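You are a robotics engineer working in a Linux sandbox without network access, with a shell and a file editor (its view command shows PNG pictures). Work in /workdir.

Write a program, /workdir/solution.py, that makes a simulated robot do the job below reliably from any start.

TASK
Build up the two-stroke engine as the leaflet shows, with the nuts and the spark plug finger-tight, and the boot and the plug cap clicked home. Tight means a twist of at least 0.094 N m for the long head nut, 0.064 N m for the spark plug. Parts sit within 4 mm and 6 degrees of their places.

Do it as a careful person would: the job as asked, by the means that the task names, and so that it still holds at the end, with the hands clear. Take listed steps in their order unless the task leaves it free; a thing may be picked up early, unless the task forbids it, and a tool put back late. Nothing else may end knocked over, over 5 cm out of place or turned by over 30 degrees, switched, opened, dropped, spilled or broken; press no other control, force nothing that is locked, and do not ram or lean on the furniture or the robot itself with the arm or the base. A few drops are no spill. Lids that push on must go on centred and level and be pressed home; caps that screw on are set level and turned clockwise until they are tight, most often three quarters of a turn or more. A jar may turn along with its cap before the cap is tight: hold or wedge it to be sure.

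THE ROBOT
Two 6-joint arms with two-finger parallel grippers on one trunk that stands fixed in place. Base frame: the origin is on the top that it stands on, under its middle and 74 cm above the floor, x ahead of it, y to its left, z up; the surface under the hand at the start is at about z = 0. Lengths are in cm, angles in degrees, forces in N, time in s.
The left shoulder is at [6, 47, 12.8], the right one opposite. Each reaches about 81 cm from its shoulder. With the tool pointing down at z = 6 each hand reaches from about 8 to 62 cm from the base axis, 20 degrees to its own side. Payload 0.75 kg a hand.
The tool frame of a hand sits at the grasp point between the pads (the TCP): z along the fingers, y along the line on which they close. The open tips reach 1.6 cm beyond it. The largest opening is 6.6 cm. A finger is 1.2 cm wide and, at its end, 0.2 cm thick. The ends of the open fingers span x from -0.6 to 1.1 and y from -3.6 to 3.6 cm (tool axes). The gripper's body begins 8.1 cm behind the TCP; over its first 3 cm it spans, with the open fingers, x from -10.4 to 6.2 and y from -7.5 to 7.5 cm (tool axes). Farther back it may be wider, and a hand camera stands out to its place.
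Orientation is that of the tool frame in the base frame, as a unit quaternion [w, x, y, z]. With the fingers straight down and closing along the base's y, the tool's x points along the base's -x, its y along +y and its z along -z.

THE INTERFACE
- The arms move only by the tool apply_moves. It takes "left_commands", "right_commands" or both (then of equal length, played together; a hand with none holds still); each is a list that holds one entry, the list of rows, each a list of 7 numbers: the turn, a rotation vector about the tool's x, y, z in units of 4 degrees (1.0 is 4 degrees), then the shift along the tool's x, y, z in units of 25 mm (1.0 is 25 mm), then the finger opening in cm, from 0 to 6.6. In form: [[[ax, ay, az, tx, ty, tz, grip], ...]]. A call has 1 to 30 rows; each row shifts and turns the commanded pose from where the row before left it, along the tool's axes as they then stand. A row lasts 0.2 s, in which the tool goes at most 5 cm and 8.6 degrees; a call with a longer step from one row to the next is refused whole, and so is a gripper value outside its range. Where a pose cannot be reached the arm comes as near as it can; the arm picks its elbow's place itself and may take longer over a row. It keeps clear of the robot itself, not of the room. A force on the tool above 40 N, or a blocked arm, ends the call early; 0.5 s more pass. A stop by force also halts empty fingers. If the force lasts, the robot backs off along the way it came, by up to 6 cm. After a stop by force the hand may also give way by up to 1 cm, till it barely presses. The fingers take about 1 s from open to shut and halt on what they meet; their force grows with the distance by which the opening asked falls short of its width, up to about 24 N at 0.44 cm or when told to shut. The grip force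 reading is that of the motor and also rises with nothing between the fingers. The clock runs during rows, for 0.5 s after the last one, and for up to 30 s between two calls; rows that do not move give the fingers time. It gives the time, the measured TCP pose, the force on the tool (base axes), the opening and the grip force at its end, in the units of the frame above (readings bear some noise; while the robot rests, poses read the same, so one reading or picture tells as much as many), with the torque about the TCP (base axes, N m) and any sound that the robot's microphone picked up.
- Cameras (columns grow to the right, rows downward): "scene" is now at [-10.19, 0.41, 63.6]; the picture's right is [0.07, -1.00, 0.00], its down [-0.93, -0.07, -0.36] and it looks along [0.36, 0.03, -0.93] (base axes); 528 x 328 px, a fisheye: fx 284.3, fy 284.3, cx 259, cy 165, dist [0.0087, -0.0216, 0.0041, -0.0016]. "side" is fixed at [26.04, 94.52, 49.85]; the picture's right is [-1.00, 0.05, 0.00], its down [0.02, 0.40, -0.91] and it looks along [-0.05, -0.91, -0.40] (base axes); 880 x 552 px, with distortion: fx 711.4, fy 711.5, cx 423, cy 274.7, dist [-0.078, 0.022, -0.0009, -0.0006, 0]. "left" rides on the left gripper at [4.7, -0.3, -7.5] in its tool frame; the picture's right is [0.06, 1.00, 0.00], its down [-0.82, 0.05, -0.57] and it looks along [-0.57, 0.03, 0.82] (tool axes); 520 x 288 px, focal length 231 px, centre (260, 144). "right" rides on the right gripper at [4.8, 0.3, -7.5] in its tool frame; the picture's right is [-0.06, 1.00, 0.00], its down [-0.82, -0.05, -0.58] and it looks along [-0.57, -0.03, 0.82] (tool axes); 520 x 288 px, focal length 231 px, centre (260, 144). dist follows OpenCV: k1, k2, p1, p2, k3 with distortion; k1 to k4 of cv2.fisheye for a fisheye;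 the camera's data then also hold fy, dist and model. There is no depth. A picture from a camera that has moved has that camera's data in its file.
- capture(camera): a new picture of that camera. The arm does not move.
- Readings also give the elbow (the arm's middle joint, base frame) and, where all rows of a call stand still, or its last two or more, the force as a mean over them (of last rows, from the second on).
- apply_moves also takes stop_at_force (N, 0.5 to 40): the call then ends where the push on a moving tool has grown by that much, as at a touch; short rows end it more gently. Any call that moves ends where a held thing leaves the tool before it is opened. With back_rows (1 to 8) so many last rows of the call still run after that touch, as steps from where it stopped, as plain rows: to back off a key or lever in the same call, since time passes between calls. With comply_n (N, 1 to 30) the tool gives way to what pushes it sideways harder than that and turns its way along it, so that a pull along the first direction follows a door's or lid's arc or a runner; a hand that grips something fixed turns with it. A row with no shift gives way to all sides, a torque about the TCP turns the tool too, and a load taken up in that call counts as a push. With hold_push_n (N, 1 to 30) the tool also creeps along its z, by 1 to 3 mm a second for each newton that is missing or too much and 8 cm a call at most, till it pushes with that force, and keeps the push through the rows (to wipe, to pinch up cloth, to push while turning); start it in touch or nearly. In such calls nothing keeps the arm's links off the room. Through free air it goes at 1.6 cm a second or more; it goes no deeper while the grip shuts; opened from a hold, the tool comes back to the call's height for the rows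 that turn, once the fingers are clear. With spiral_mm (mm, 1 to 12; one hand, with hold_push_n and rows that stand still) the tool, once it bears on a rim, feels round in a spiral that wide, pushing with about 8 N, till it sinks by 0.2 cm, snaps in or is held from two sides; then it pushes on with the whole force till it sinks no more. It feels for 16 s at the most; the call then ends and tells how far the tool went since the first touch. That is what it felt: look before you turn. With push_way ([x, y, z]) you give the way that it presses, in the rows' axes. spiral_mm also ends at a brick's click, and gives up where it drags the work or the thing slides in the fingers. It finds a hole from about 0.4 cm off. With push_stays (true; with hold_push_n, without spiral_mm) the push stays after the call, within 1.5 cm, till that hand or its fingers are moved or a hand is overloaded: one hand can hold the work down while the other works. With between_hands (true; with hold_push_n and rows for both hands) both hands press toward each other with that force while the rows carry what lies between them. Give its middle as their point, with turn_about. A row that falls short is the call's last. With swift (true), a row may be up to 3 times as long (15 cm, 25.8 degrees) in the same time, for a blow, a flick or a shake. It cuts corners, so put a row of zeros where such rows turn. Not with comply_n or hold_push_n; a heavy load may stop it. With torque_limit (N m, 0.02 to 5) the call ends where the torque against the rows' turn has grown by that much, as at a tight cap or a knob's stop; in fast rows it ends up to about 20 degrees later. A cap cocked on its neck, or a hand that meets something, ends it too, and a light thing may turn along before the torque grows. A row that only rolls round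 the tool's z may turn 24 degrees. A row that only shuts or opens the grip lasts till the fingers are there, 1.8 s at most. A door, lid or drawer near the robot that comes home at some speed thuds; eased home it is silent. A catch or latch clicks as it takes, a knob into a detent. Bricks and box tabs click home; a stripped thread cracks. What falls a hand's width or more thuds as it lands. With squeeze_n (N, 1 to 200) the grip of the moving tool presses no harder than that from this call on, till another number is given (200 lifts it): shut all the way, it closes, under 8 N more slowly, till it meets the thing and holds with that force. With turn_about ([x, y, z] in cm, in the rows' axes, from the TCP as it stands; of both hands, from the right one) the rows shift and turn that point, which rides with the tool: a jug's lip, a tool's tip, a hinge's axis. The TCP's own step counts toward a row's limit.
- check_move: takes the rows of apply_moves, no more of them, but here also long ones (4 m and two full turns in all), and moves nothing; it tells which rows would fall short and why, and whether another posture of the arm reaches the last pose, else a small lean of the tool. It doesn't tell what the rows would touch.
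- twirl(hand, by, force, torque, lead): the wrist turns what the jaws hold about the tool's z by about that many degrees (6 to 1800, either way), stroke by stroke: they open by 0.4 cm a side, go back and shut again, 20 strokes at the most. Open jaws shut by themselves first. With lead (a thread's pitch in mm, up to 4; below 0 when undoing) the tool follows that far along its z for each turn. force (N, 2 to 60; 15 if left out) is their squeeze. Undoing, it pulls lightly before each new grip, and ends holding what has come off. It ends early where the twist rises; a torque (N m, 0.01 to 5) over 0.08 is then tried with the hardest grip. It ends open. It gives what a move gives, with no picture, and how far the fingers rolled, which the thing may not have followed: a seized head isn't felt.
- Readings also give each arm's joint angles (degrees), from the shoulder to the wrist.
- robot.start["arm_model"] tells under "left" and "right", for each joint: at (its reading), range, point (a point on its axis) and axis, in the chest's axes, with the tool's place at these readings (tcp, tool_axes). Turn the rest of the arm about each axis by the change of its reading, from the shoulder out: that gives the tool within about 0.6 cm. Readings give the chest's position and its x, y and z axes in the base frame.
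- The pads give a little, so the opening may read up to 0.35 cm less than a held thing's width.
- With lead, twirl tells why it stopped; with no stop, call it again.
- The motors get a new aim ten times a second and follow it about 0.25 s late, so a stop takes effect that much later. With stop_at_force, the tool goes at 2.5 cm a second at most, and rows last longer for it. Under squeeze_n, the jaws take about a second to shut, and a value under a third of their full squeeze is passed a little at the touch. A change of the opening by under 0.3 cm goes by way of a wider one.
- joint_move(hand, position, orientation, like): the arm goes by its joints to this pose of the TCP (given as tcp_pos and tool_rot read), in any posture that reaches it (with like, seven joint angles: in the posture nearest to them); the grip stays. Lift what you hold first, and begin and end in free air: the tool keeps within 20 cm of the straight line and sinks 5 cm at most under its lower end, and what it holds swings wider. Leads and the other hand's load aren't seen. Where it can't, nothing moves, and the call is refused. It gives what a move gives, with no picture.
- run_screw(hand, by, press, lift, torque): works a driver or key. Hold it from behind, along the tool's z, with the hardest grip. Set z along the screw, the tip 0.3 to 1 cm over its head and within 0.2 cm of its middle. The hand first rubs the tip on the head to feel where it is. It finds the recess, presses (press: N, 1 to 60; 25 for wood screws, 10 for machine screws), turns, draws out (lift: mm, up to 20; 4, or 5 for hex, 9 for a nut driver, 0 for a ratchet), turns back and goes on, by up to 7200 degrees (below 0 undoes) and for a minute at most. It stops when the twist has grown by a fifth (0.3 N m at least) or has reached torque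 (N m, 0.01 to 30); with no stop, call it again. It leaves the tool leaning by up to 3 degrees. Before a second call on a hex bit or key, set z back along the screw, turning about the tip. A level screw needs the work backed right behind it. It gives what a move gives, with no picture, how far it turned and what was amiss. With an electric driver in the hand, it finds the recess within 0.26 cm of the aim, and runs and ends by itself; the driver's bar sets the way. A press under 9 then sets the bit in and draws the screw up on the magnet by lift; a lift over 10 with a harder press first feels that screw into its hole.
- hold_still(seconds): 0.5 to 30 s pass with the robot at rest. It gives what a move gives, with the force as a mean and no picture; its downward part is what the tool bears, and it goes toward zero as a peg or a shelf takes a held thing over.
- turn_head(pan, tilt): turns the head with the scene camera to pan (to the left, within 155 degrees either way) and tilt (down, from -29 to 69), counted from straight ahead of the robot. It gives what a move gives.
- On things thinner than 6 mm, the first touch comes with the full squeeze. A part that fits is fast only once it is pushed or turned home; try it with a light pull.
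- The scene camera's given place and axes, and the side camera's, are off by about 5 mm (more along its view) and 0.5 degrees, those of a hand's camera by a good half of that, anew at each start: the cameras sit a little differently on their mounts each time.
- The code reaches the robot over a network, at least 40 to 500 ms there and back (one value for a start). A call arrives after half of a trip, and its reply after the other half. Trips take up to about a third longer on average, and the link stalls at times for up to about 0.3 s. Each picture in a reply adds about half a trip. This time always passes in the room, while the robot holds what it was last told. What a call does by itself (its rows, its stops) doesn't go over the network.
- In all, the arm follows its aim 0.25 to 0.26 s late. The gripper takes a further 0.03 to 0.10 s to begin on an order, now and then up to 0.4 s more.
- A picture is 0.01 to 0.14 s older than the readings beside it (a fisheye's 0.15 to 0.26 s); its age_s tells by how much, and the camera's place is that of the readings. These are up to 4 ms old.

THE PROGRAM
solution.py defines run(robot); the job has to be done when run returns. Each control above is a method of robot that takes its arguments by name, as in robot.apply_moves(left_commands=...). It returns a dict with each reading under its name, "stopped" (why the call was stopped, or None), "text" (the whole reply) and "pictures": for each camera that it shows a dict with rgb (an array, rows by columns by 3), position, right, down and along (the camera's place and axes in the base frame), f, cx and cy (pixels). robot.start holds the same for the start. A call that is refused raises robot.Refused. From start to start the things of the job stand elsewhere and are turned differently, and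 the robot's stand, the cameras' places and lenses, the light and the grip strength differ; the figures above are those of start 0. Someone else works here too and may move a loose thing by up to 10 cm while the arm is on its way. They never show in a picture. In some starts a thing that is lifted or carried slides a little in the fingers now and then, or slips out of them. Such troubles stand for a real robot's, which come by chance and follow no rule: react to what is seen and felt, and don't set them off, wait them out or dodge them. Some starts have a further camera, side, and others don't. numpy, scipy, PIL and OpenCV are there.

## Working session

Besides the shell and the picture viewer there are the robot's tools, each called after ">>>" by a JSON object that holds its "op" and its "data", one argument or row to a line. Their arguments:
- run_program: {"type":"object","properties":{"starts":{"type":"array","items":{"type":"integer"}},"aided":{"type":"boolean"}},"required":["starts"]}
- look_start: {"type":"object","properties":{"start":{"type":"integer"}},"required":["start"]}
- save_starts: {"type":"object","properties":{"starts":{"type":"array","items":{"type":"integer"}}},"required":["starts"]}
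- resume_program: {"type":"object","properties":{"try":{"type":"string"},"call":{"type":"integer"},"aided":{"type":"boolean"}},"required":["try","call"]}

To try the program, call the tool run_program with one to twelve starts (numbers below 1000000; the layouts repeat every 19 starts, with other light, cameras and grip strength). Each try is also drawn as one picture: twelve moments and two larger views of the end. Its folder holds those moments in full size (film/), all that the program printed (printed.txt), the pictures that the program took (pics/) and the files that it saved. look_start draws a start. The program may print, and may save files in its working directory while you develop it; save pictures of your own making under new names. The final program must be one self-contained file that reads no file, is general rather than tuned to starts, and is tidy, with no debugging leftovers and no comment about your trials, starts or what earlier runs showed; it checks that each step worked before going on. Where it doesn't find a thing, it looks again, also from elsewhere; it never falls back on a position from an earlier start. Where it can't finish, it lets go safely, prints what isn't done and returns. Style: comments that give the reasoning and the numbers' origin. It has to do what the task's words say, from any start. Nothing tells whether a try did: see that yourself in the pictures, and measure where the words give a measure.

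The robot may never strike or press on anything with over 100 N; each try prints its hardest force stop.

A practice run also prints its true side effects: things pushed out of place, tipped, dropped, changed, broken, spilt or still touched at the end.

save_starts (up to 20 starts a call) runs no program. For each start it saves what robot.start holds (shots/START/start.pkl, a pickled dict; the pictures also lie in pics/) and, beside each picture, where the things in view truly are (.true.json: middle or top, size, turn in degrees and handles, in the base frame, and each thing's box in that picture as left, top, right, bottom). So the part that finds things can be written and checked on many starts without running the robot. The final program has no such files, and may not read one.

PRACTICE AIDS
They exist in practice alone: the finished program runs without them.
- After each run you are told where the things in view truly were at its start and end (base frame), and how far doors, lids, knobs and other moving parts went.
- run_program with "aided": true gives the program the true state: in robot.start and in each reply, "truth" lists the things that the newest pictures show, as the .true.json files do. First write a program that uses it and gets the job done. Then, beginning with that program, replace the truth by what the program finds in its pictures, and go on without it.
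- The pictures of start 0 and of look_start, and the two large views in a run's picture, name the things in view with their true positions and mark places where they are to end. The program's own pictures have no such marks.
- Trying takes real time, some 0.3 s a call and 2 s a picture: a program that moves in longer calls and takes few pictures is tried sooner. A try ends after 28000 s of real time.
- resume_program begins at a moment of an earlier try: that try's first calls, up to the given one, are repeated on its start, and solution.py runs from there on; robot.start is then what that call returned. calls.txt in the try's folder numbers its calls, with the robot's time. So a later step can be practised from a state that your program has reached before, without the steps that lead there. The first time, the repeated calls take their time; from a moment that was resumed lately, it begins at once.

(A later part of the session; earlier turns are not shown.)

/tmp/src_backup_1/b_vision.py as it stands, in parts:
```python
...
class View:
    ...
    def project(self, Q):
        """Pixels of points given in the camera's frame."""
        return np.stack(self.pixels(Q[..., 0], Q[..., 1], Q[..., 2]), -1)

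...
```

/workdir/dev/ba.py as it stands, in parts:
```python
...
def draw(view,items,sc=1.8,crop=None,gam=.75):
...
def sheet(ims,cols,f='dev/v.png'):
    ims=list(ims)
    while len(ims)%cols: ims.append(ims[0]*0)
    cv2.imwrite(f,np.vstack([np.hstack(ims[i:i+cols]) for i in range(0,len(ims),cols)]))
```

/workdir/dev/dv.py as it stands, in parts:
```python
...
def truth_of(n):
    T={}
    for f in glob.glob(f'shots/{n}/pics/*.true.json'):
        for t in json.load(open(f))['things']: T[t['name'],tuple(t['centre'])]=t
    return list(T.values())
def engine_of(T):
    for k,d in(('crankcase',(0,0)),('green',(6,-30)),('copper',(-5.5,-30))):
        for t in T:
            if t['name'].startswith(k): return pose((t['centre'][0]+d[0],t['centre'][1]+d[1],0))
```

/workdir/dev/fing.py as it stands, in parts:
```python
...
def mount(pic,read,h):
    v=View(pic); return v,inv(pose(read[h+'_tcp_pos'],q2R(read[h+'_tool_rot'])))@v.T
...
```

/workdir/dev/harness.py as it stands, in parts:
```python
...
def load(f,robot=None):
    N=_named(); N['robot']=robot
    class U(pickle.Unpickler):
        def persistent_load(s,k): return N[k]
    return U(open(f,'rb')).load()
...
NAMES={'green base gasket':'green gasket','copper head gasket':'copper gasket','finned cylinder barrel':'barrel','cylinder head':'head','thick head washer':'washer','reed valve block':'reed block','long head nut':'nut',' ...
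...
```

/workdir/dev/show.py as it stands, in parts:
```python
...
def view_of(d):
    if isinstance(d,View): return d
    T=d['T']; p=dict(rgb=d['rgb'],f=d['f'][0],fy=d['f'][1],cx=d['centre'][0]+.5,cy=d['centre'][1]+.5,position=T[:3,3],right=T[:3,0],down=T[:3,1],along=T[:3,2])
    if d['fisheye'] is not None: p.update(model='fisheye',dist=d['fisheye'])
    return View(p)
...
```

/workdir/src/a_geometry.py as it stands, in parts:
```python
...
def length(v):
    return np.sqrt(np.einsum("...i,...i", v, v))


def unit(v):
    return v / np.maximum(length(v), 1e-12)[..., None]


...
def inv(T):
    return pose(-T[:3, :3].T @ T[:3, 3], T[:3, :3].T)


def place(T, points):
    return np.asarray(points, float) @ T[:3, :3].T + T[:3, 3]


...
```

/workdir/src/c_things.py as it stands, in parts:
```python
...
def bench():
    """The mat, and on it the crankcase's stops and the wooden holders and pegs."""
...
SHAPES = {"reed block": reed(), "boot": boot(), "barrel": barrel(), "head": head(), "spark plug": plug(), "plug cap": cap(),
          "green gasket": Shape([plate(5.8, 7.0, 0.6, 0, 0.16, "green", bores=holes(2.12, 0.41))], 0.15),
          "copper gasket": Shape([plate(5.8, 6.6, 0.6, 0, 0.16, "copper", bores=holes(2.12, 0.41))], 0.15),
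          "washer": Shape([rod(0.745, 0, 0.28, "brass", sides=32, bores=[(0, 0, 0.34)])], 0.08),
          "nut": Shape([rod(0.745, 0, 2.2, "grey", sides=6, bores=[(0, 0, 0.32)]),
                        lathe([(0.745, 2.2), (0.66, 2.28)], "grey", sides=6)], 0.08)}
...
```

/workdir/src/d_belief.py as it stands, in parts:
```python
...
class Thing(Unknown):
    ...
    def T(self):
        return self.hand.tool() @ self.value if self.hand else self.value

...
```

```bash
cd /workdir; for s in 52 49; do echo "#### $s"; cut -c1-150 runs/015_start$s/log.txt | grep -v "  lower\|  turn \|stock\|checkpoint\| lower \| turn \|stopped in row" | grep "seed\|===== \(reed\|nut\)\|MISHAP\|jumped\|aim [1-9]\|set down\|gone\|screw\|tight\|pulled\|nut end\|False \[" ; done; du -sh runs; df -h /workdir | tail -1
```

```text
#### 52
[45 111s] seed barrel [41.75 24.21 4.2 ] tilt 0 5 fill 0.93 score 0.47 False
[45 111s] seed head [ 46.41 -23.8 2.18] tilt 1 5 fill 1.00 score 0.40 False
[45 111s] seed reed block [21.68 25.98 2.43] tilt 1 5 fill 0.95 score 0.61 False
[45 111s] seed plug cap [ 23.21 -37.97 2.77] tilt 0 5 fill 0.57 score 0.66 False
[45 111s] seed boot [52.55 29.02 1.59] tilt 1 5 fill 1.00 score 0.63 False
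[45 111s] seed spark plug [ 31.68 -37.04 3.32] tilt 1 5 fill 0.38 score 0.19 False
[45 111s] seed nut [13.16 -3.87 1.12] tilt 0 5 fill 1.00 score 0.40 False
[45 111s] seed nut [ 28.04 -30.41 1.96] tilt 2 5 fill 0.94 score 0.31 False
[45 111s] seed nut [25.4 6.97 2.04] tilt 0 5 fill 0.82 score 0.37 False
[45 111s] seed nut [45.46 -1.76 2. ] tilt 1 5 fill 0.80 score 0.32 False
[49 126s] seed spark plug [ 31.72 -37.09 3.24] tilt 0 5 fill 0.40 score 0.31 True
[49 126s] ===== reed block (0, 0) real 1315
[126 364s]  jumped barrel 0.64 0.88 [ 1.44 -0.25 0.12 1.54 12.35 2.5 ]
[152 433s] aim 1 [ 0.03 -0.03 -0.01 -0.11 -0.03 0.01]
[157 444s] aim 2 [-0.06 -0.01 0.03 -0.09 0.15 -0.14]
[203 575s]  jumped head 0.59 0.72 [-0.18 0.05 -0.43 1.35 -1.02 -0.21]
[228 644s] aim 1 [-0.01 0.02 0.04 0.09 0.09 -0.06]
[269 776s]  jumped washer 0.68 0.91 [ 0.04 -0.09 -0.2 0.53 -0.24 -0.04]
[294 845s]  jumped washer 0.19 0.84 [ 0.15 -0.3 -0.07 1.13 -0.31 -0.11]
[341 972s] ===== nut (2.1, 2.5) real 2981
[347 997s] nut end 0.99 14.608709 10.083885
[366 1052s] pulled 0.61 0.01
[370 1060s] screw nut left -8 -230 -415
[404 1212s] tight 2191 [-0.06 0.04 -0.03] [([36.6, 9.0, 22.4], 119.0, 0)]
[404 1212s] ===== nut (-2.1, -2.5) real 3699
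[409 1232s] nut end 0.99 12.26388 8.868533
[423 1277s] pulled 0.72 0.68
[426 1286s]  jumped nut 0.49 0.54 [-0.02 -0.13 0.48 3.2 -0.17 -0.67]
[432 1302s] aim 1 [-0.12 0.07 0.07 -0.16 1.17 -4.62]
[435 1310s] pulled 0.05 0.0
[439 1318s] screw nut left -15 -255 -405
[486 1511s] tight 2182 [-0.08 0.03 -0.03] [([32.4, 4.1, 22.4], -146.0, 0)]
[486 1511s] ===== nut (2.1, -2.5) real 4409
[492 1532s] nut end 0.65 11.61495 11.8902235
[511 1588s] pulled 0.59 0.47
[520 1614s] aim 1 [-0.18 0.06 -0.34 -0.35 0.4 0.3 ]
[523 1623s] pulled 0.38 0.03
[526 1630s] MISHAP Trouble('the right arm stopped: out of reach') ['build_in', 'run', 'let_go', 'line', 'follow', 'send']
[531 1641s]  jumped nut 0.23 0.37 [ -0.1 -0.1 0.04 -0.22 -1.33 -23.34]
[531 1641s] screw nut left -22 -260 -390
#### 49
[47 119s] seed barrel [18.39 31.31 3.73] tilt 10 5 fill 0.96 score 0.54 False
[47 119s] seed head [16.12 -3.97 1.38] tilt 0 4 fill 1.00 score 0.55 False
[47 119s] seed reed block [31.35 46.54 2.37] tilt 2 5 fill 0.76 score 0.58 False
[47 119s] seed plug cap [ 53.1 -25.92 2.8 ] tilt 1 5 fill 1.00 score 0.69 False
[47 119s] seed boot [51.65 22.13 1.58] tilt 90 5 fill 1.00 score 0.65 False
[47 119s] seed spark plug [ 44.95 -22.76 4.22] tilt 1 5 fill 0.95 score 0.26 False
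[47 119s] seed nut [ 50.95 -13.74 1.08] tilt 1 5 fill 1.00 score 0.28 False
[47 119s] seed nut [ 8.68 -18.51 1.07] tilt 1 5 fill 1.00 score 0.32 False
[47 119s] seed nut [ 44.59 -35.15 1.14] tilt 0 5 fill 0.79 score 0.33 False
[47 119s] seed nut [ 45.81 -19.62 2.02] tilt 1 5 fill 0.64 score 0.21 False
[56 157s] seed boot [51.68 22.11 1.58] tilt 90 5 fill 1.00 score 0.67 True
[56 157s] seed spark plug [ 44.99 -22.75 4.29] tilt 1 5 fill 0.80 score 0.34 True
[56 157s] seed nut [ 45.79 -19.63 2.04] tilt 1 5 fill 0.71 score 0.29 True
[56 157s] ===== reed block (0, 0) real 1338
[70 210s]  jumped reed block 0.76 0.85 [-0.03 0.09 0.51 -2.86 -0.16 -0.42]
[272 808s] aim 1 [-0.02 -0.06 0.32 -0.06 -0.25 0.12]
[325 956s] ===== nut (2.1, 2.5) real 2900
[329 975s]  jumped nut 0.53 0.66 [ 0.03 0.02 0.05 -1.73 2.55 14.43]
[333 986s] nut end 0.94 14.895326 11.23497
[352 1040s] pulled 0.27 -0.0
[356 1048s]  jumped nut 0.41 0.47 [ 0.02 -0.01 0.45 -1.97 -1.46 -2.02]
[356 1048s] screw nut left 0 -155 -490
[382 1175s] tight 2176 [-0. 0.01 -0.01] [([36.6, 9.0, 22.4], -179.0, 0)]
[382 1175s] ===== nut (-2.1, -2.5) real 3403
[386 1194s]  jumped nut 0.38 0.61 [ 0.1 -0.05 0.01 0. 2.02 24.24]
[390 1203s] nut end 0.96 11.248333 10.74042
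[397 1224s]  jumped nut 0.43 0.58 [-0. -0.12 -0.01 4.84 -0.59 -0.07]
[404 1244s] pulled 0.59 0.71
[410 1263s] aim 1 [ 0. -0.02 -0.12 0.05 0.28 1.78]
[413 1271s] pulled 0.62 0.25
[418 1287s] aim 2 [-0.03 -0. -0.11 -0.41 0.13 0.1 ]
[421 1296s] pulled 0.44 -0.0
[425 1304s] screw nut left -8 -270 -390
[498 1562s] tight 2203 [ 0.03 0.05 -0.02] [([32.4, 4.0, 22.4], 100.0, 0)]
[498 1562s] ===== nut (2.1, -2.5) real 4356
[504 1583s] nut end 0.63 9.593029 9.707945
[523 1638s] pulled 0.58 0.5
[532 1664s] aim 1 [-0.02 -0.05 0.02 -0.09 -0.37 3.47]
[535 1672s] pulled 0.56 0.52
[544 1698s] aim 2 [ 0.1 -0.02 -0.01 0.69 0.61 -0.21]
[547 1706s] pulled 0.59 0.69
[556 1732s] aim 3 [-0.01 -0.16 0.07 0.61 0.4 5.29]
[559 1740s] pulled 0.58 0.49
[567 1764s] aim 4 [ 0.1 -0.08 0.04 0.34 -0.08 5.1 ]
[570 1772s] pulled 0.57 0.63
[578 1796s] aim 5 [ 0.09 -0.05 0.04 -0.44 0.49 6.17]
[581 1804s] pulled 0.58 0.67
[589 1827s] aim 6 [ 0.01 -0.16 -0.02 0.74 0.43 5.53]
[592 1835s] pulled 0.42 0.01
2.7G	runs
/dev/vda        252G  4.4G   77G   6% /
```

```bash
cd /workdir; awk '/===== nut \(2.1, -2.5\)/{f=1} f' runs/015_start49/log.txt | cut -c1-150 | head -50; python dev/show.py 015_start49 510-545 1.3 3
```

```text
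[498 1562s] ===== nut (2.1, -2.5) real 4356
[498 1562s] plan nut right [6.31] lean -30 final True [3.89 2.59] 
[502 1578s] make_out nut 0.47 [ 44.66 -35.2 1.07] [([44.0, -35.3, 1.2], 25.0, 0)]
[504 1583s] make_out nut 0.45 [ 44.66 -35.19 1.09] [([44.0, -35.3, 1.2], 25.0, 0)]
[504 1583s] nut end 0.63 9.593029 9.707945
[507 1593s] width 1.41 28.9 of 1.49 [ 0.05 0.1 -0. -0.04 -0.32 0.01]
[509 1597s] in hand 0.53 [ 44.6 -35.28 6.19] 0.7 [([44.0, -35.4, 6.2], 25.0, 0)] w 1.41
[509 1597s] plan nut right [4.33] lean -29 final True [0. 2.71] 
[512 1609s] in hand 0.49 [37.16 3.87 25.29] 0.3 [([36.8, 3.6, 25.3], 134.0, 0)] w 1.41
[514 1614s] in hand 0.48 [37.09 4.09 23.69] 0.1 [([36.7, 3.8, 23.7], 134.0, 0)] w 1.41
[520 1630s] aim 0 [-0.01 -0.06 0.06 -1.14 -0.2 2.61]
[521 1632s] set on [-0.06 -0.04 0.72 -1.36 0.84 1.36]
[523 1638s] pulled 0.58 0.5
[526 1647s] in hand 0.47 [37.12 3.97 23.67] 0.5 [([36.7, 3.7, 23.6], 134.0, 0)] w 1.41
[532 1664s] aim 1 [-0.02 -0.05 0.02 -0.09 -0.37 3.47]
[533 1666s] set on [ 0.04 -0.03 0.8 -0.17 0.31 2.48]
[535 1672s] pulled 0.56 0.52
[538 1682s] in hand 0.48 [37.31 3.99 23.75] 0.4 [([36.9, 3.6, 23.8], 134.0, 1)] w 1.41
[544 1698s] aim 2 [ 0.1 -0.02 -0.01 0.69 0.61 -0.21]
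[545 1700s] set on [-0.03 -0.1 0.6 -0.04 0.36 1.92]
[547 1706s] pulled 0.59 0.69
[550 1716s] in hand 0.49 [37.27 3.87 23.87] 0.4 [([36.9, 3.5, 23.9], 134.0, 1)] w 1.41
[556 1732s] aim 3 [-0.01 -0.16 0.07 0.61 0.4 5.29]
[557 1734s] set on [-0.01 -0.06 0.6 0.09 0.52 6.2 ]
[559 1740s] pulled 0.58 0.49
[561 1747s] in hand 0.49 [37.32 4.01 23.64] 0.2 [([36.9, 3.7, 23.6], 133.0, 1)] w 1.41
[567 1764s] aim 4 [ 0.1 -0.08 0.04 0.34 -0.08 5.1 ]
[568 1766s] set on [ 0. -0.06 0.61 0.06 0.41 5.93]
[570 1772s] pulled 0.57 0.63
[572 1780s] in hand 0.46 [37.21 3.92 23.85] 0.2 [([36.8, 3.6, 23.9], 134.0, 1)] w 1.41
[578 1796s] aim 5 [ 0.09 -0.05 0.04 -0.44 0.49 6.17]
[579 1798s] set on [ 0.12 -0.11 0.61 -0.75 0.94 6.58]
[581 1804s] pulled 0.58 0.67
[583 1811s] in hand 0.46 [37.34 3.81 23.86] 0.5 [([36.9, 3.4, 23.9], 133.0, 1)] w 1.41
[589 1827s] aim 6 [ 0.01 -0.16 -0.02 0.74 0.43 5.53]
[590 1829s] set on [0.06 0.05 0.58 0.43 0.36 7.51]
[592 1835s] pulled 0.42 0.01
512 {'nut': 0.49, 'crankcase': 0.26, 'bench': 0.79, 'head': 0.77}
514 {'nut': 0.48, 'crankcase': 0.3, 'bench': 0.76, 'head': 0.77}
526 {'nut': 0.47, 'crankcase': 0.28, 'bench': 0.74, 'head': 0.77}
538 {'nut': 0.48, 'crankcase': 0.2, 'bench': 0.77, 'head': 0.76}
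```

View /workdir/dev/v.png

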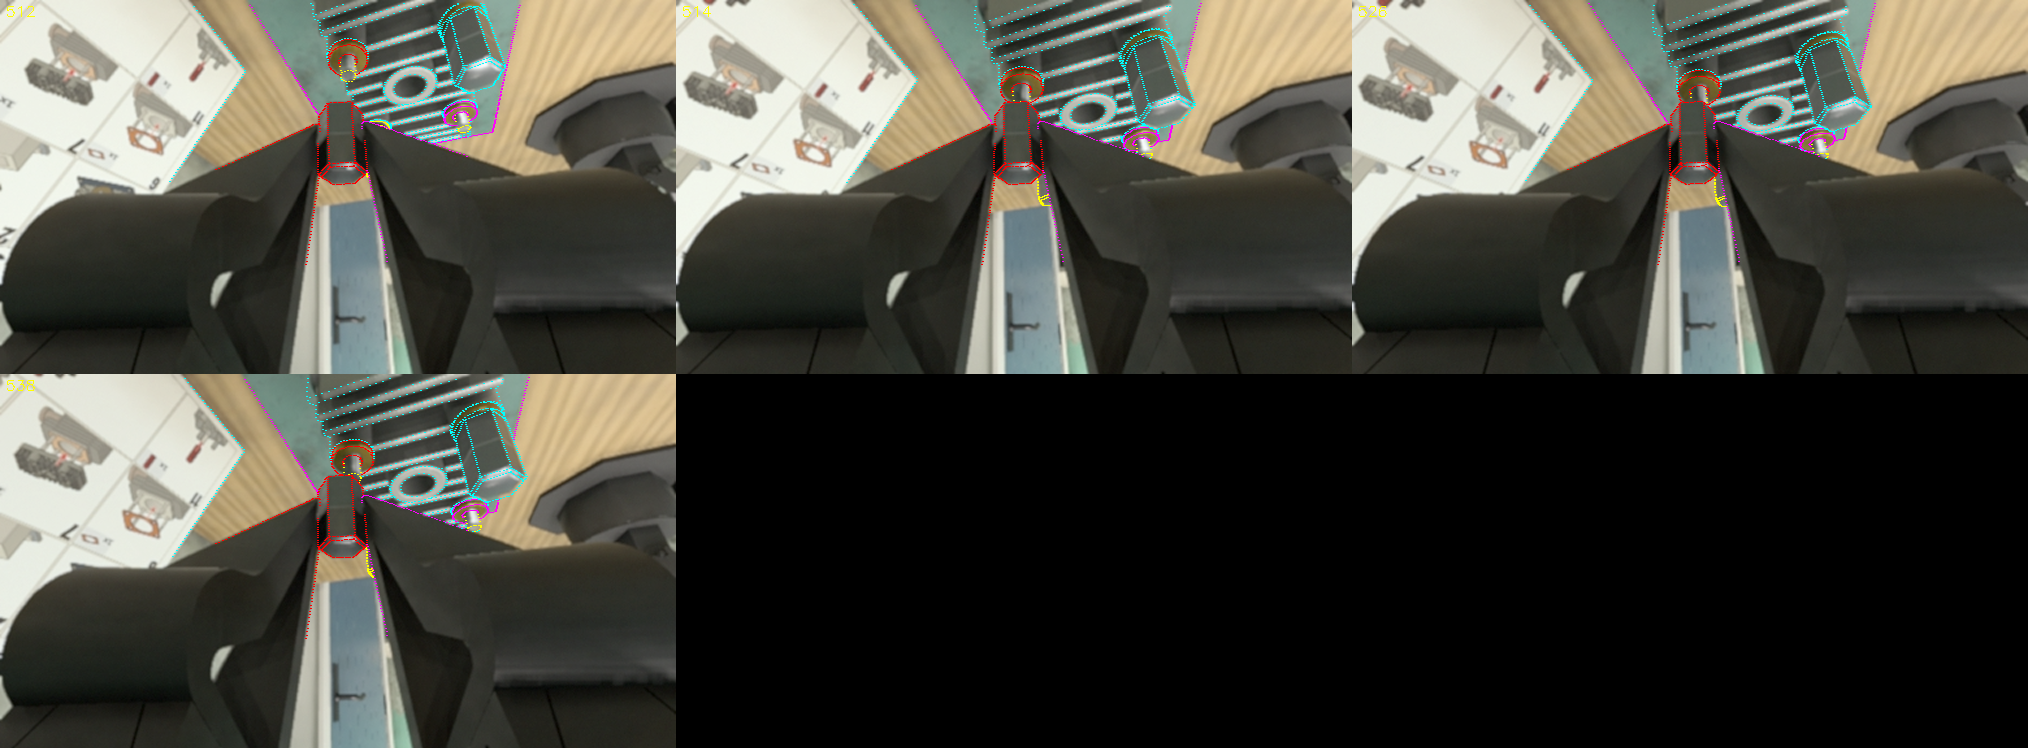

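```bash
cd /workdir; cat > dev/x5.py <<'E'
exec(open('dev/show.py').read().split("if __name__")[0])
ims=[]
for run,n in [('015_start49',514),('015_start45',360),('015_start45',432),('015_start51',400),('015_start52',426),('015_start44',358),('015_start51',476),('015_start51',347)]:
    have=sorted(int(f.split('post')[1][:-4]) for f in glob.glob(f'runs/{run}/dbg/post*')); n=min(have,key=lambda k:abs(k-n))
    v=view_of(load(f'runs/{run}/dbg/pre{n}.pkl')[4]); d=load(f'runs/{run}/dbg/post{n}.pkl')
    nut=min([(length(T[:3,3]),i) for i,(s,T) in enumerate(d['items']) if s is SHAPES['nut']])[1]
    u,w=v.project(place(d['items'][nut][1],SHAPES['nut'].middle)).astype(int)
    c=(u-42,w-42,u+42,w+42)
    ims.append(np.vstack([draw(v,[],5.5,c,.6,tag=f'{run} {n}'),draw(v,d['items'],5.5,c,.6)]))
sheet(ims,4)
E
python dev/x5.py
```

```text
(no output)
```

View /workdir/dev/v.png

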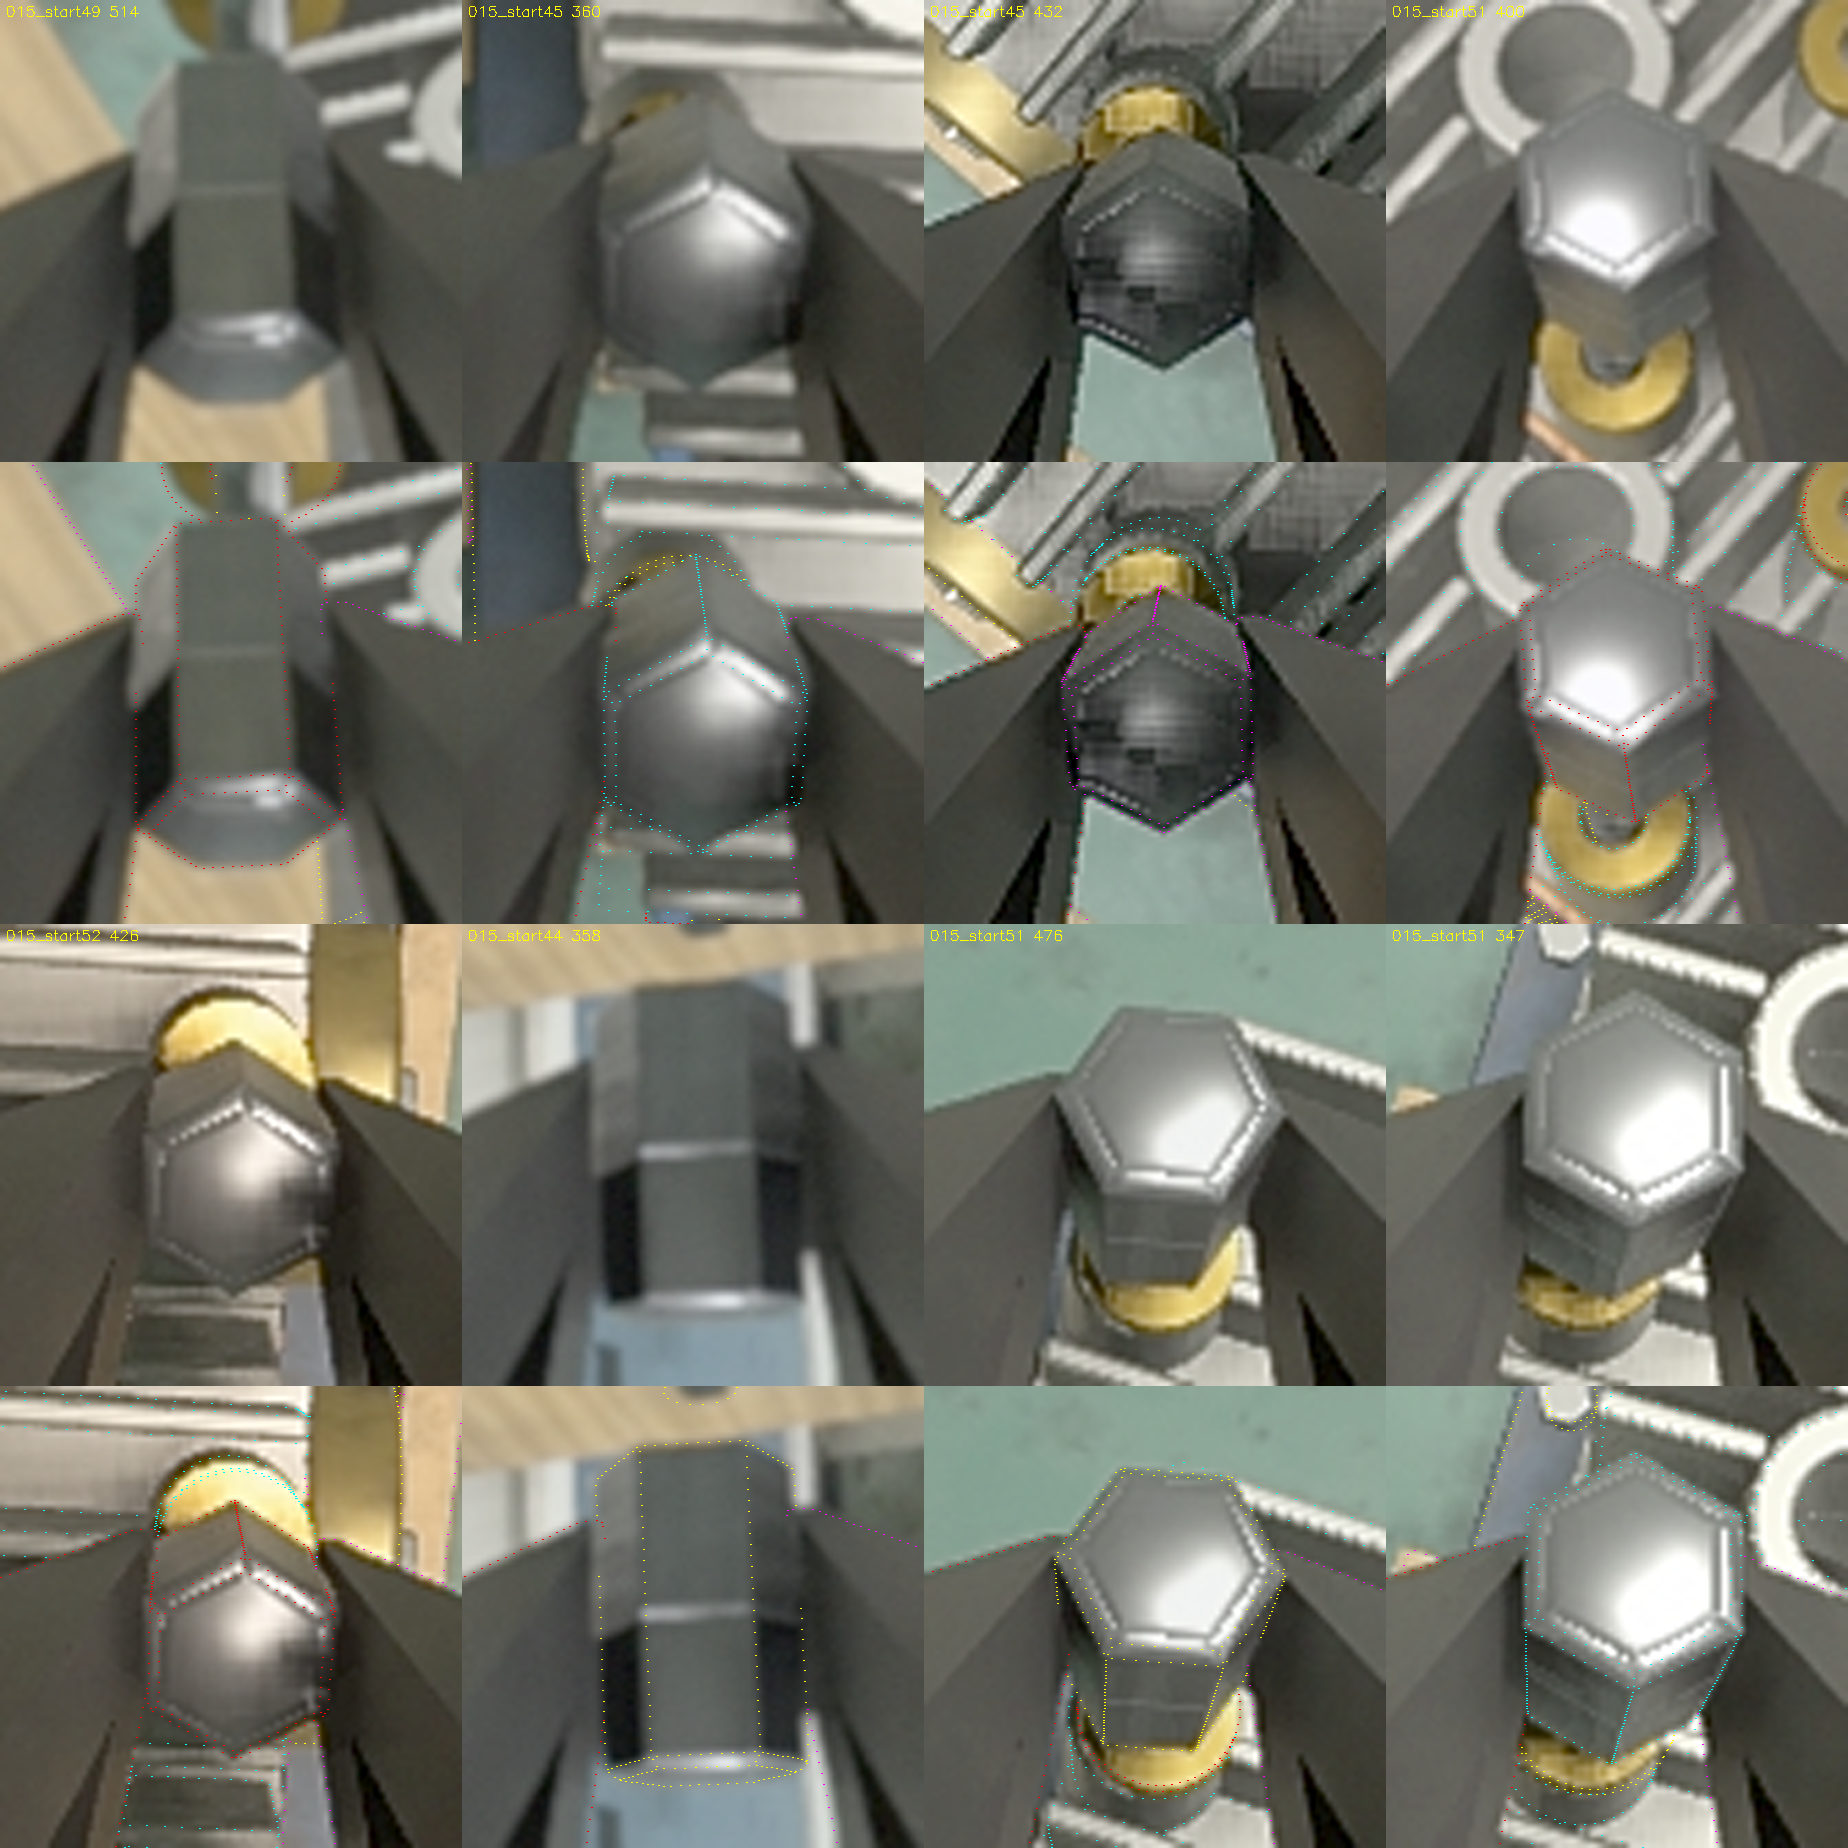

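```bash
cd /workdir; cat > dev/x6.py <<'E'
exec(open('dev/show.py').read().split("if __name__")[0])
import re
def truth(d,name,near):
    c=[np.array(t['centre']) for t in d['truth'] if NAMES.get(t['name'])==name]
    return min(c,key=lambda p:length(p-near)) if c else None
for run in sys.argv[1:]:
    have=sorted(int(f.split('post')[1][:-4]) for f in glob.glob(f'runs/{run}/dbg/post*')); prior=None; pre=None
    E=engine_of(truth_of(int(run.split('start')[1])%19))[:3,3]
    rows=[]
    for n in have:
        if n<60: continue
        sc,arm,a,k,v=load(f'runs/{run}/dbg/pre{n}.pkl'); d=load(f'runs/{run}/dbg/post{n}.pkl')
        if arm is None: continue
        p=arm.load
        if p is None:
            prior=None
            w=list((a[0] if a and a[0] else {}))
            if w and not w[0].built_in:
                i=sc.things.index(w[0]); T=sc.bench.T@inv(d['items'][0][1])@d['items'][i][1]; t=truth(d,w[0].name,w[0].middle)
                pre=place(T,w[0].shape.middle)[2]-t[2] if t is not None else None
            continue
        if prior is None: prior=p.value.copy(); cnt=0
        i=sc.things.index(p); C=d['items'][i][1]; K=inv(d['items'][1][1]); m=place(K@C,p.shape.middle)
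        if length(m[:2]-(0,8.4 if p.name in('boot','reed block') else 0))>5 or m[2]<8: continue
        cnt+=1
        if cnt!=2: continue
        t=truth(d,p.name,p.middle)
        if t is None: continue
        ck=[np.array(x['centre']) for x in d['truth'] if x['name'].startswith('crankcase')]
        e=m-(t-E); los=unit(m-K[:3,3]); m0=place(K@inv(arm.mount.value)@prior,p.shape.middle)
        if p.name in('nut','washer','spark plug','plug cap','boot'): print(run,n,p.name[:6],'los',los,'post',e,'%.2f'%(e@los),' prior',m0-(t-E),'%.2f'%((m0-t+E)@los),'pre z %.2f'%pre, ck[0][:2]-E[:2] if ck else '')
E
python dev/x6.py 015_start39 015_start44 015_start45 015_start49 015_start51 015_start52 | sed 's/  */ /g' | sort -k3,3 -s
```

```text
015_start39 119 boot los [ 0.02 0.03 -1. ] post [-0.03 -0.05 0.09] -0.09 prior [ 0.09 -0.02 0.08] -0.08 pre z -0.02 
015_start44 105 boot los [-0.01 -0.03 -1. ] post [-0.01 -0.06 0.09] -0.08 prior [ 0.01 -0.07 0.18] -0.18 pre z 0.31 
015_start45 97 boot los [-0.01 0.01 -1. ] post [0.06 0.03 0.03] -0.03 prior [0.07 0.02 0.08] -0.08 pre z 0.23 
015_start49 93 boot los [-0.35 -0.71 -0.61] post [ 0.01 0.11 -0.02] -0.07 prior [0.01 0.11 0. ] -0.09 pre z 0.05 
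015_start51 95 boot los [ 0.01 -0.03 -1. ] post [ 0.03 -0.08 0.07] -0.06 prior [-0.03 -0.08 0.01] -0.01 pre z 0.18 
015_start52 85 boot los [-0.01 0.04 -1. ] post [0.02 0.03 0.15] -0.14 prior [0.02 0.01 0.21] -0.21 pre z 0.40 [0. 0.]
015_start39 380 nut los [-0.04 0.18 -0.98] post [-0.11 0.01 0.15] -0.14 prior [-0.14 -0.12 0.21] -0.23 pre z -0.05 
015_start39 452 nut los [-0.23 -0.1 -0.97] post [-0.04 -0.03 -0.09] 0.10 prior [-0.17 -0.1 -0.39] 0.43 pre z -0.35 
015_start39 523 nut los [-0.11 0.14 -0.98] post [ 0.05 0.07 -0.08] 0.08 prior [ 0.04 0.09 -0.01] 0.01 pre z -0.06 
015_start44 358 nut los [ 0.26 0.94 -0.22] post [-0.03 0.2 -0.07] 0.20 prior [-0.04 0.12 -0.18] 0.14 pre z -0.14 
015_start44 457 nut los [ 0.18 0.2 -0.96] post [-0.01 0.11 -0.1 ] 0.12 prior [-0.01 0.11 -0.1 ] 0.12 pre z -0.10 
015_start44 528 nut los [ 0.23 0.82 -0.52] post [ 0.01 0.32 -0.15] 0.34 prior [ 0. 0.26 -0.18] 0.31 pre z -0.19 
015_start45 360 nut los [-0.04 0.27 -0.96] post [-0.01 0.26 -0.52] 0.57 prior [ 0. 0.14 -0.03] 0.07 pre z 0.05 
015_start45 432 nut los [-0.16 -0.12 -0.98] post [-0.08 0.18 -0.06] 0.05 prior [-0.13 0.13 -0.18] 0.18 pre z -0.15 
015_start45 540 nut los [-0.17 -0.12 -0.98] post [-0.2 0.28 -0.16] 0.15 prior [-0.23 0.25 -0.27] 0.28 pre z -0.00 
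015_start49 344 nut los [ 0.03 -0.31 -0.95] post [ 0.01 -0.05 -0.39] 0.39 prior [ 0.01 -0.01 -0.28] 0.27 pre z -0.18 
015_start49 399 nut los [ 0.1 0.12 -0.99] post [ 0.15 0.05 -0.16] 0.18 prior [ 0.12 0. -0.17] 0.18 pre z -0.12 
015_start49 514 nut los [ 0.24 0.8 -0.56] post [ 0.08 0.15 -0.18] 0.24 prior [ 0.07 0.11 -0.18] 0.21 pre z -0.11 
015_start51 347 nut los [ 0.02 -0.31 -0.95] post [ 0.06 0.03 -0.1 ] 0.09 prior [ 0.08 -0.04 -0.38] 0.38 pre z -0.14 
015_start51 400 nut los [ 0.23 0.25 -0.94] post [ 0.1 0. -0.42] 0.41 prior [-0. -0.1 -0.09] 0.06 pre z -0.02 
015_start51 476 nut los [ 0.06 -0.33 -0.94] post [ 0.01 0.08 -0.09] 0.06 prior [-0.02 0.17 -0.02] -0.03 pre z 0.10 
015_start51 551 nut los [ 0.03 0.89 -0.46] post [-0.06 0.08 -0.14] 0.14 prior [-0.07 0.11 -0.18] 0.17 pre z -0.10 
015_start52 360 nut los [-0.04 0.2 -0.98] post [-0.08 0.06 -0.03] 0.05 prior [-0.09 0.04 0.05] -0.04 pre z -0.06 
015_start52 419 nut los [-0.03 0.21 -0.98] post [-0.05 -0.05 0.01] -0.02 prior [-0.04 -0.01 -0.02] 0.02 pre z 0.01 
015_start52 502 nut los [ 0.27 0.78 -0.56] post [ 0. 0.06 -0.2 ] 0.16 prior [-0.03 0. -0.1 ] 0.05 pre z -0.01 
015_start39 277 washer los [-0.02 -0.06 -1. ] post [-0.01 -0.05 -0.16] 0.16 prior [-0.01 -0.06 -0.16] 0.17 pre z -0.05 
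015_start39 302 washer los [-0.14 -0. -0.99] post [-0.05 0.03 -0.12] 0.12 prior [-0.06 0.02 -0.07] 0.08 pre z -0.04 
015_start39 332 washer los [-0.02 -0.06 -1. ] post [ 0.03 0. -0.16] 0.16 prior [ 0.05 -0.03 -0.2 ] 0.20 pre z -0.08 
015_start39 353 washer los [-0.03 -0.04 -1. ] post [-0.01 -0.03 -0.08] 0.08 prior [-0.01 -0.03 -0.11] 0.11 pre z -0.07 
015_start44 252 washer los [-0.04 0.02 -1. ] post [-0.11 -0.03 -0.08] 0.08 prior [-0.1 -0.02 -0.1 ] 0.10 pre z -0.05 
015_start44 274 washer los [-0.02 -0.04 -1. ] post [-0.1 -0.01 -0.03] 0.03 prior [-0.09 -0.01 -0.11] 0.12 pre z -0.07 
015_start44 308 washer los [-0.02 0.06 -1. ] post [-0.03 0.09 0.08] -0.07 prior [-0.03 0.06 0.11] -0.11 pre z 0.09 
015_start44 333 washer los [-0.01 0.11 -0.99] post [-0.02 0.11 -0.1 ] 0.11 prior [-0.02 0.14 -0.18] 0.20 pre z -0.07 
015_start45 245 washer los [-0.06 0.13 -0.99] post [-0.07 0.12 -0.2 ] 0.22 prior [-0.07 0.15 -0.09] 0.12 pre z -0.04 
015_start45 272 washer los [-0.03 -0.02 -1. ] post [ 0.03 0.09 -0.22] 0.21 prior [ 0.04 0.08 -0.19] 0.19 pre z -0.04 
015_start45 303 washer los [-0.06 0.13 -0.99] post [-0.12 0.12 -0.15] 0.18 prior [-0.12 0.11 -0.11] 0.13 pre z -0.05 
015_start45 333 washer los [-0.03 0.05 -1. ] post [-0.06 0.16 -0.16] 0.17 prior [-0.05 0.21 -0.13] 0.15 pre z -0.06 
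015_start49 230 washer los [-0.04 0.05 -1. ] post [-0.01 -0.06 -0.2 ] 0.20 prior [ 0.01 -0.01 -0.24] 0.23 pre z -0.06 
015_start49 257 washer los [-0.03 -0.04 -1. ] post [ 0.03 0.07 -0.11] 0.11 prior [ 0.05 0.09 -0.17] 0.17 pre z -0.09 
015_start49 292 washer los [-0.05 0.13 -0.99] post [-0.1 0.02 -0.07] 0.08 prior [-0.1 0.03 -0.2 ] 0.20 pre z -0.06 
015_start49 316 washer los [-0.01 0.06 -1. ] post [-0.06 -0.03 -0.1 ] 0.10 prior [-0.05 0. -0.21] 0.21 pre z -0.07 
015_start51 249 washer los [ 0.03 0.16 -0.99] post [-0. 0.04 -0.25] 0.25 prior [ 0.05 0.13 -0.2 ] 0.22 pre z -0.08 
015_start51 272 washer los [-0.02 -0.04 -1. ] post [ 0.04 0.07 -0.17] 0.17 prior [ 0.04 0.09 -0.22] 0.22 pre z -0.07 
015_start51 297 washer los [-0.05 0.1 -0.99] post [ 0.05 0.03 -0.13] 0.13 prior [ 0.03 0.08 -0.1 ] 0.11 pre z -0.03 
015_start51 322 washer los [ 0.04 0.09 -1. ] post [ 0.06 -0.02 -0.24] 0.24 prior [ 0.07 -0.02 -0.26] 0.26 pre z -0.06 
015_start52 255 washer los [-0.02 0.01 -1. ] post [-0.05 0.09 -0.07] 0.07 prior [-0.05 0.13 -0.03] 0.04 pre z -0.08 [0. 0.]
015_start52 281 washer los [-0.05 -0.01 -1. ] post [ 0.02 -0. 0.09] -0.09 prior [ 0.02 -0.03 0.1 ] -0.10 pre z 0.09 [0. 0.]
015_start52 306 washer los [-0.05 0.14 -0.99] post [-0.1 0.08 -0.03] 0.04 prior [-0.1 0.13 0.02] 0.00 pre z 0.03 [0. 0.]
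015_start52 334 washer los [-0.04 0.16 -0.99] post [-0.08 0.06 -0.04] 0.05 prior [-0.09 0.02 -0.09] 0.09 pre z -0.07 [0. 0.]
```

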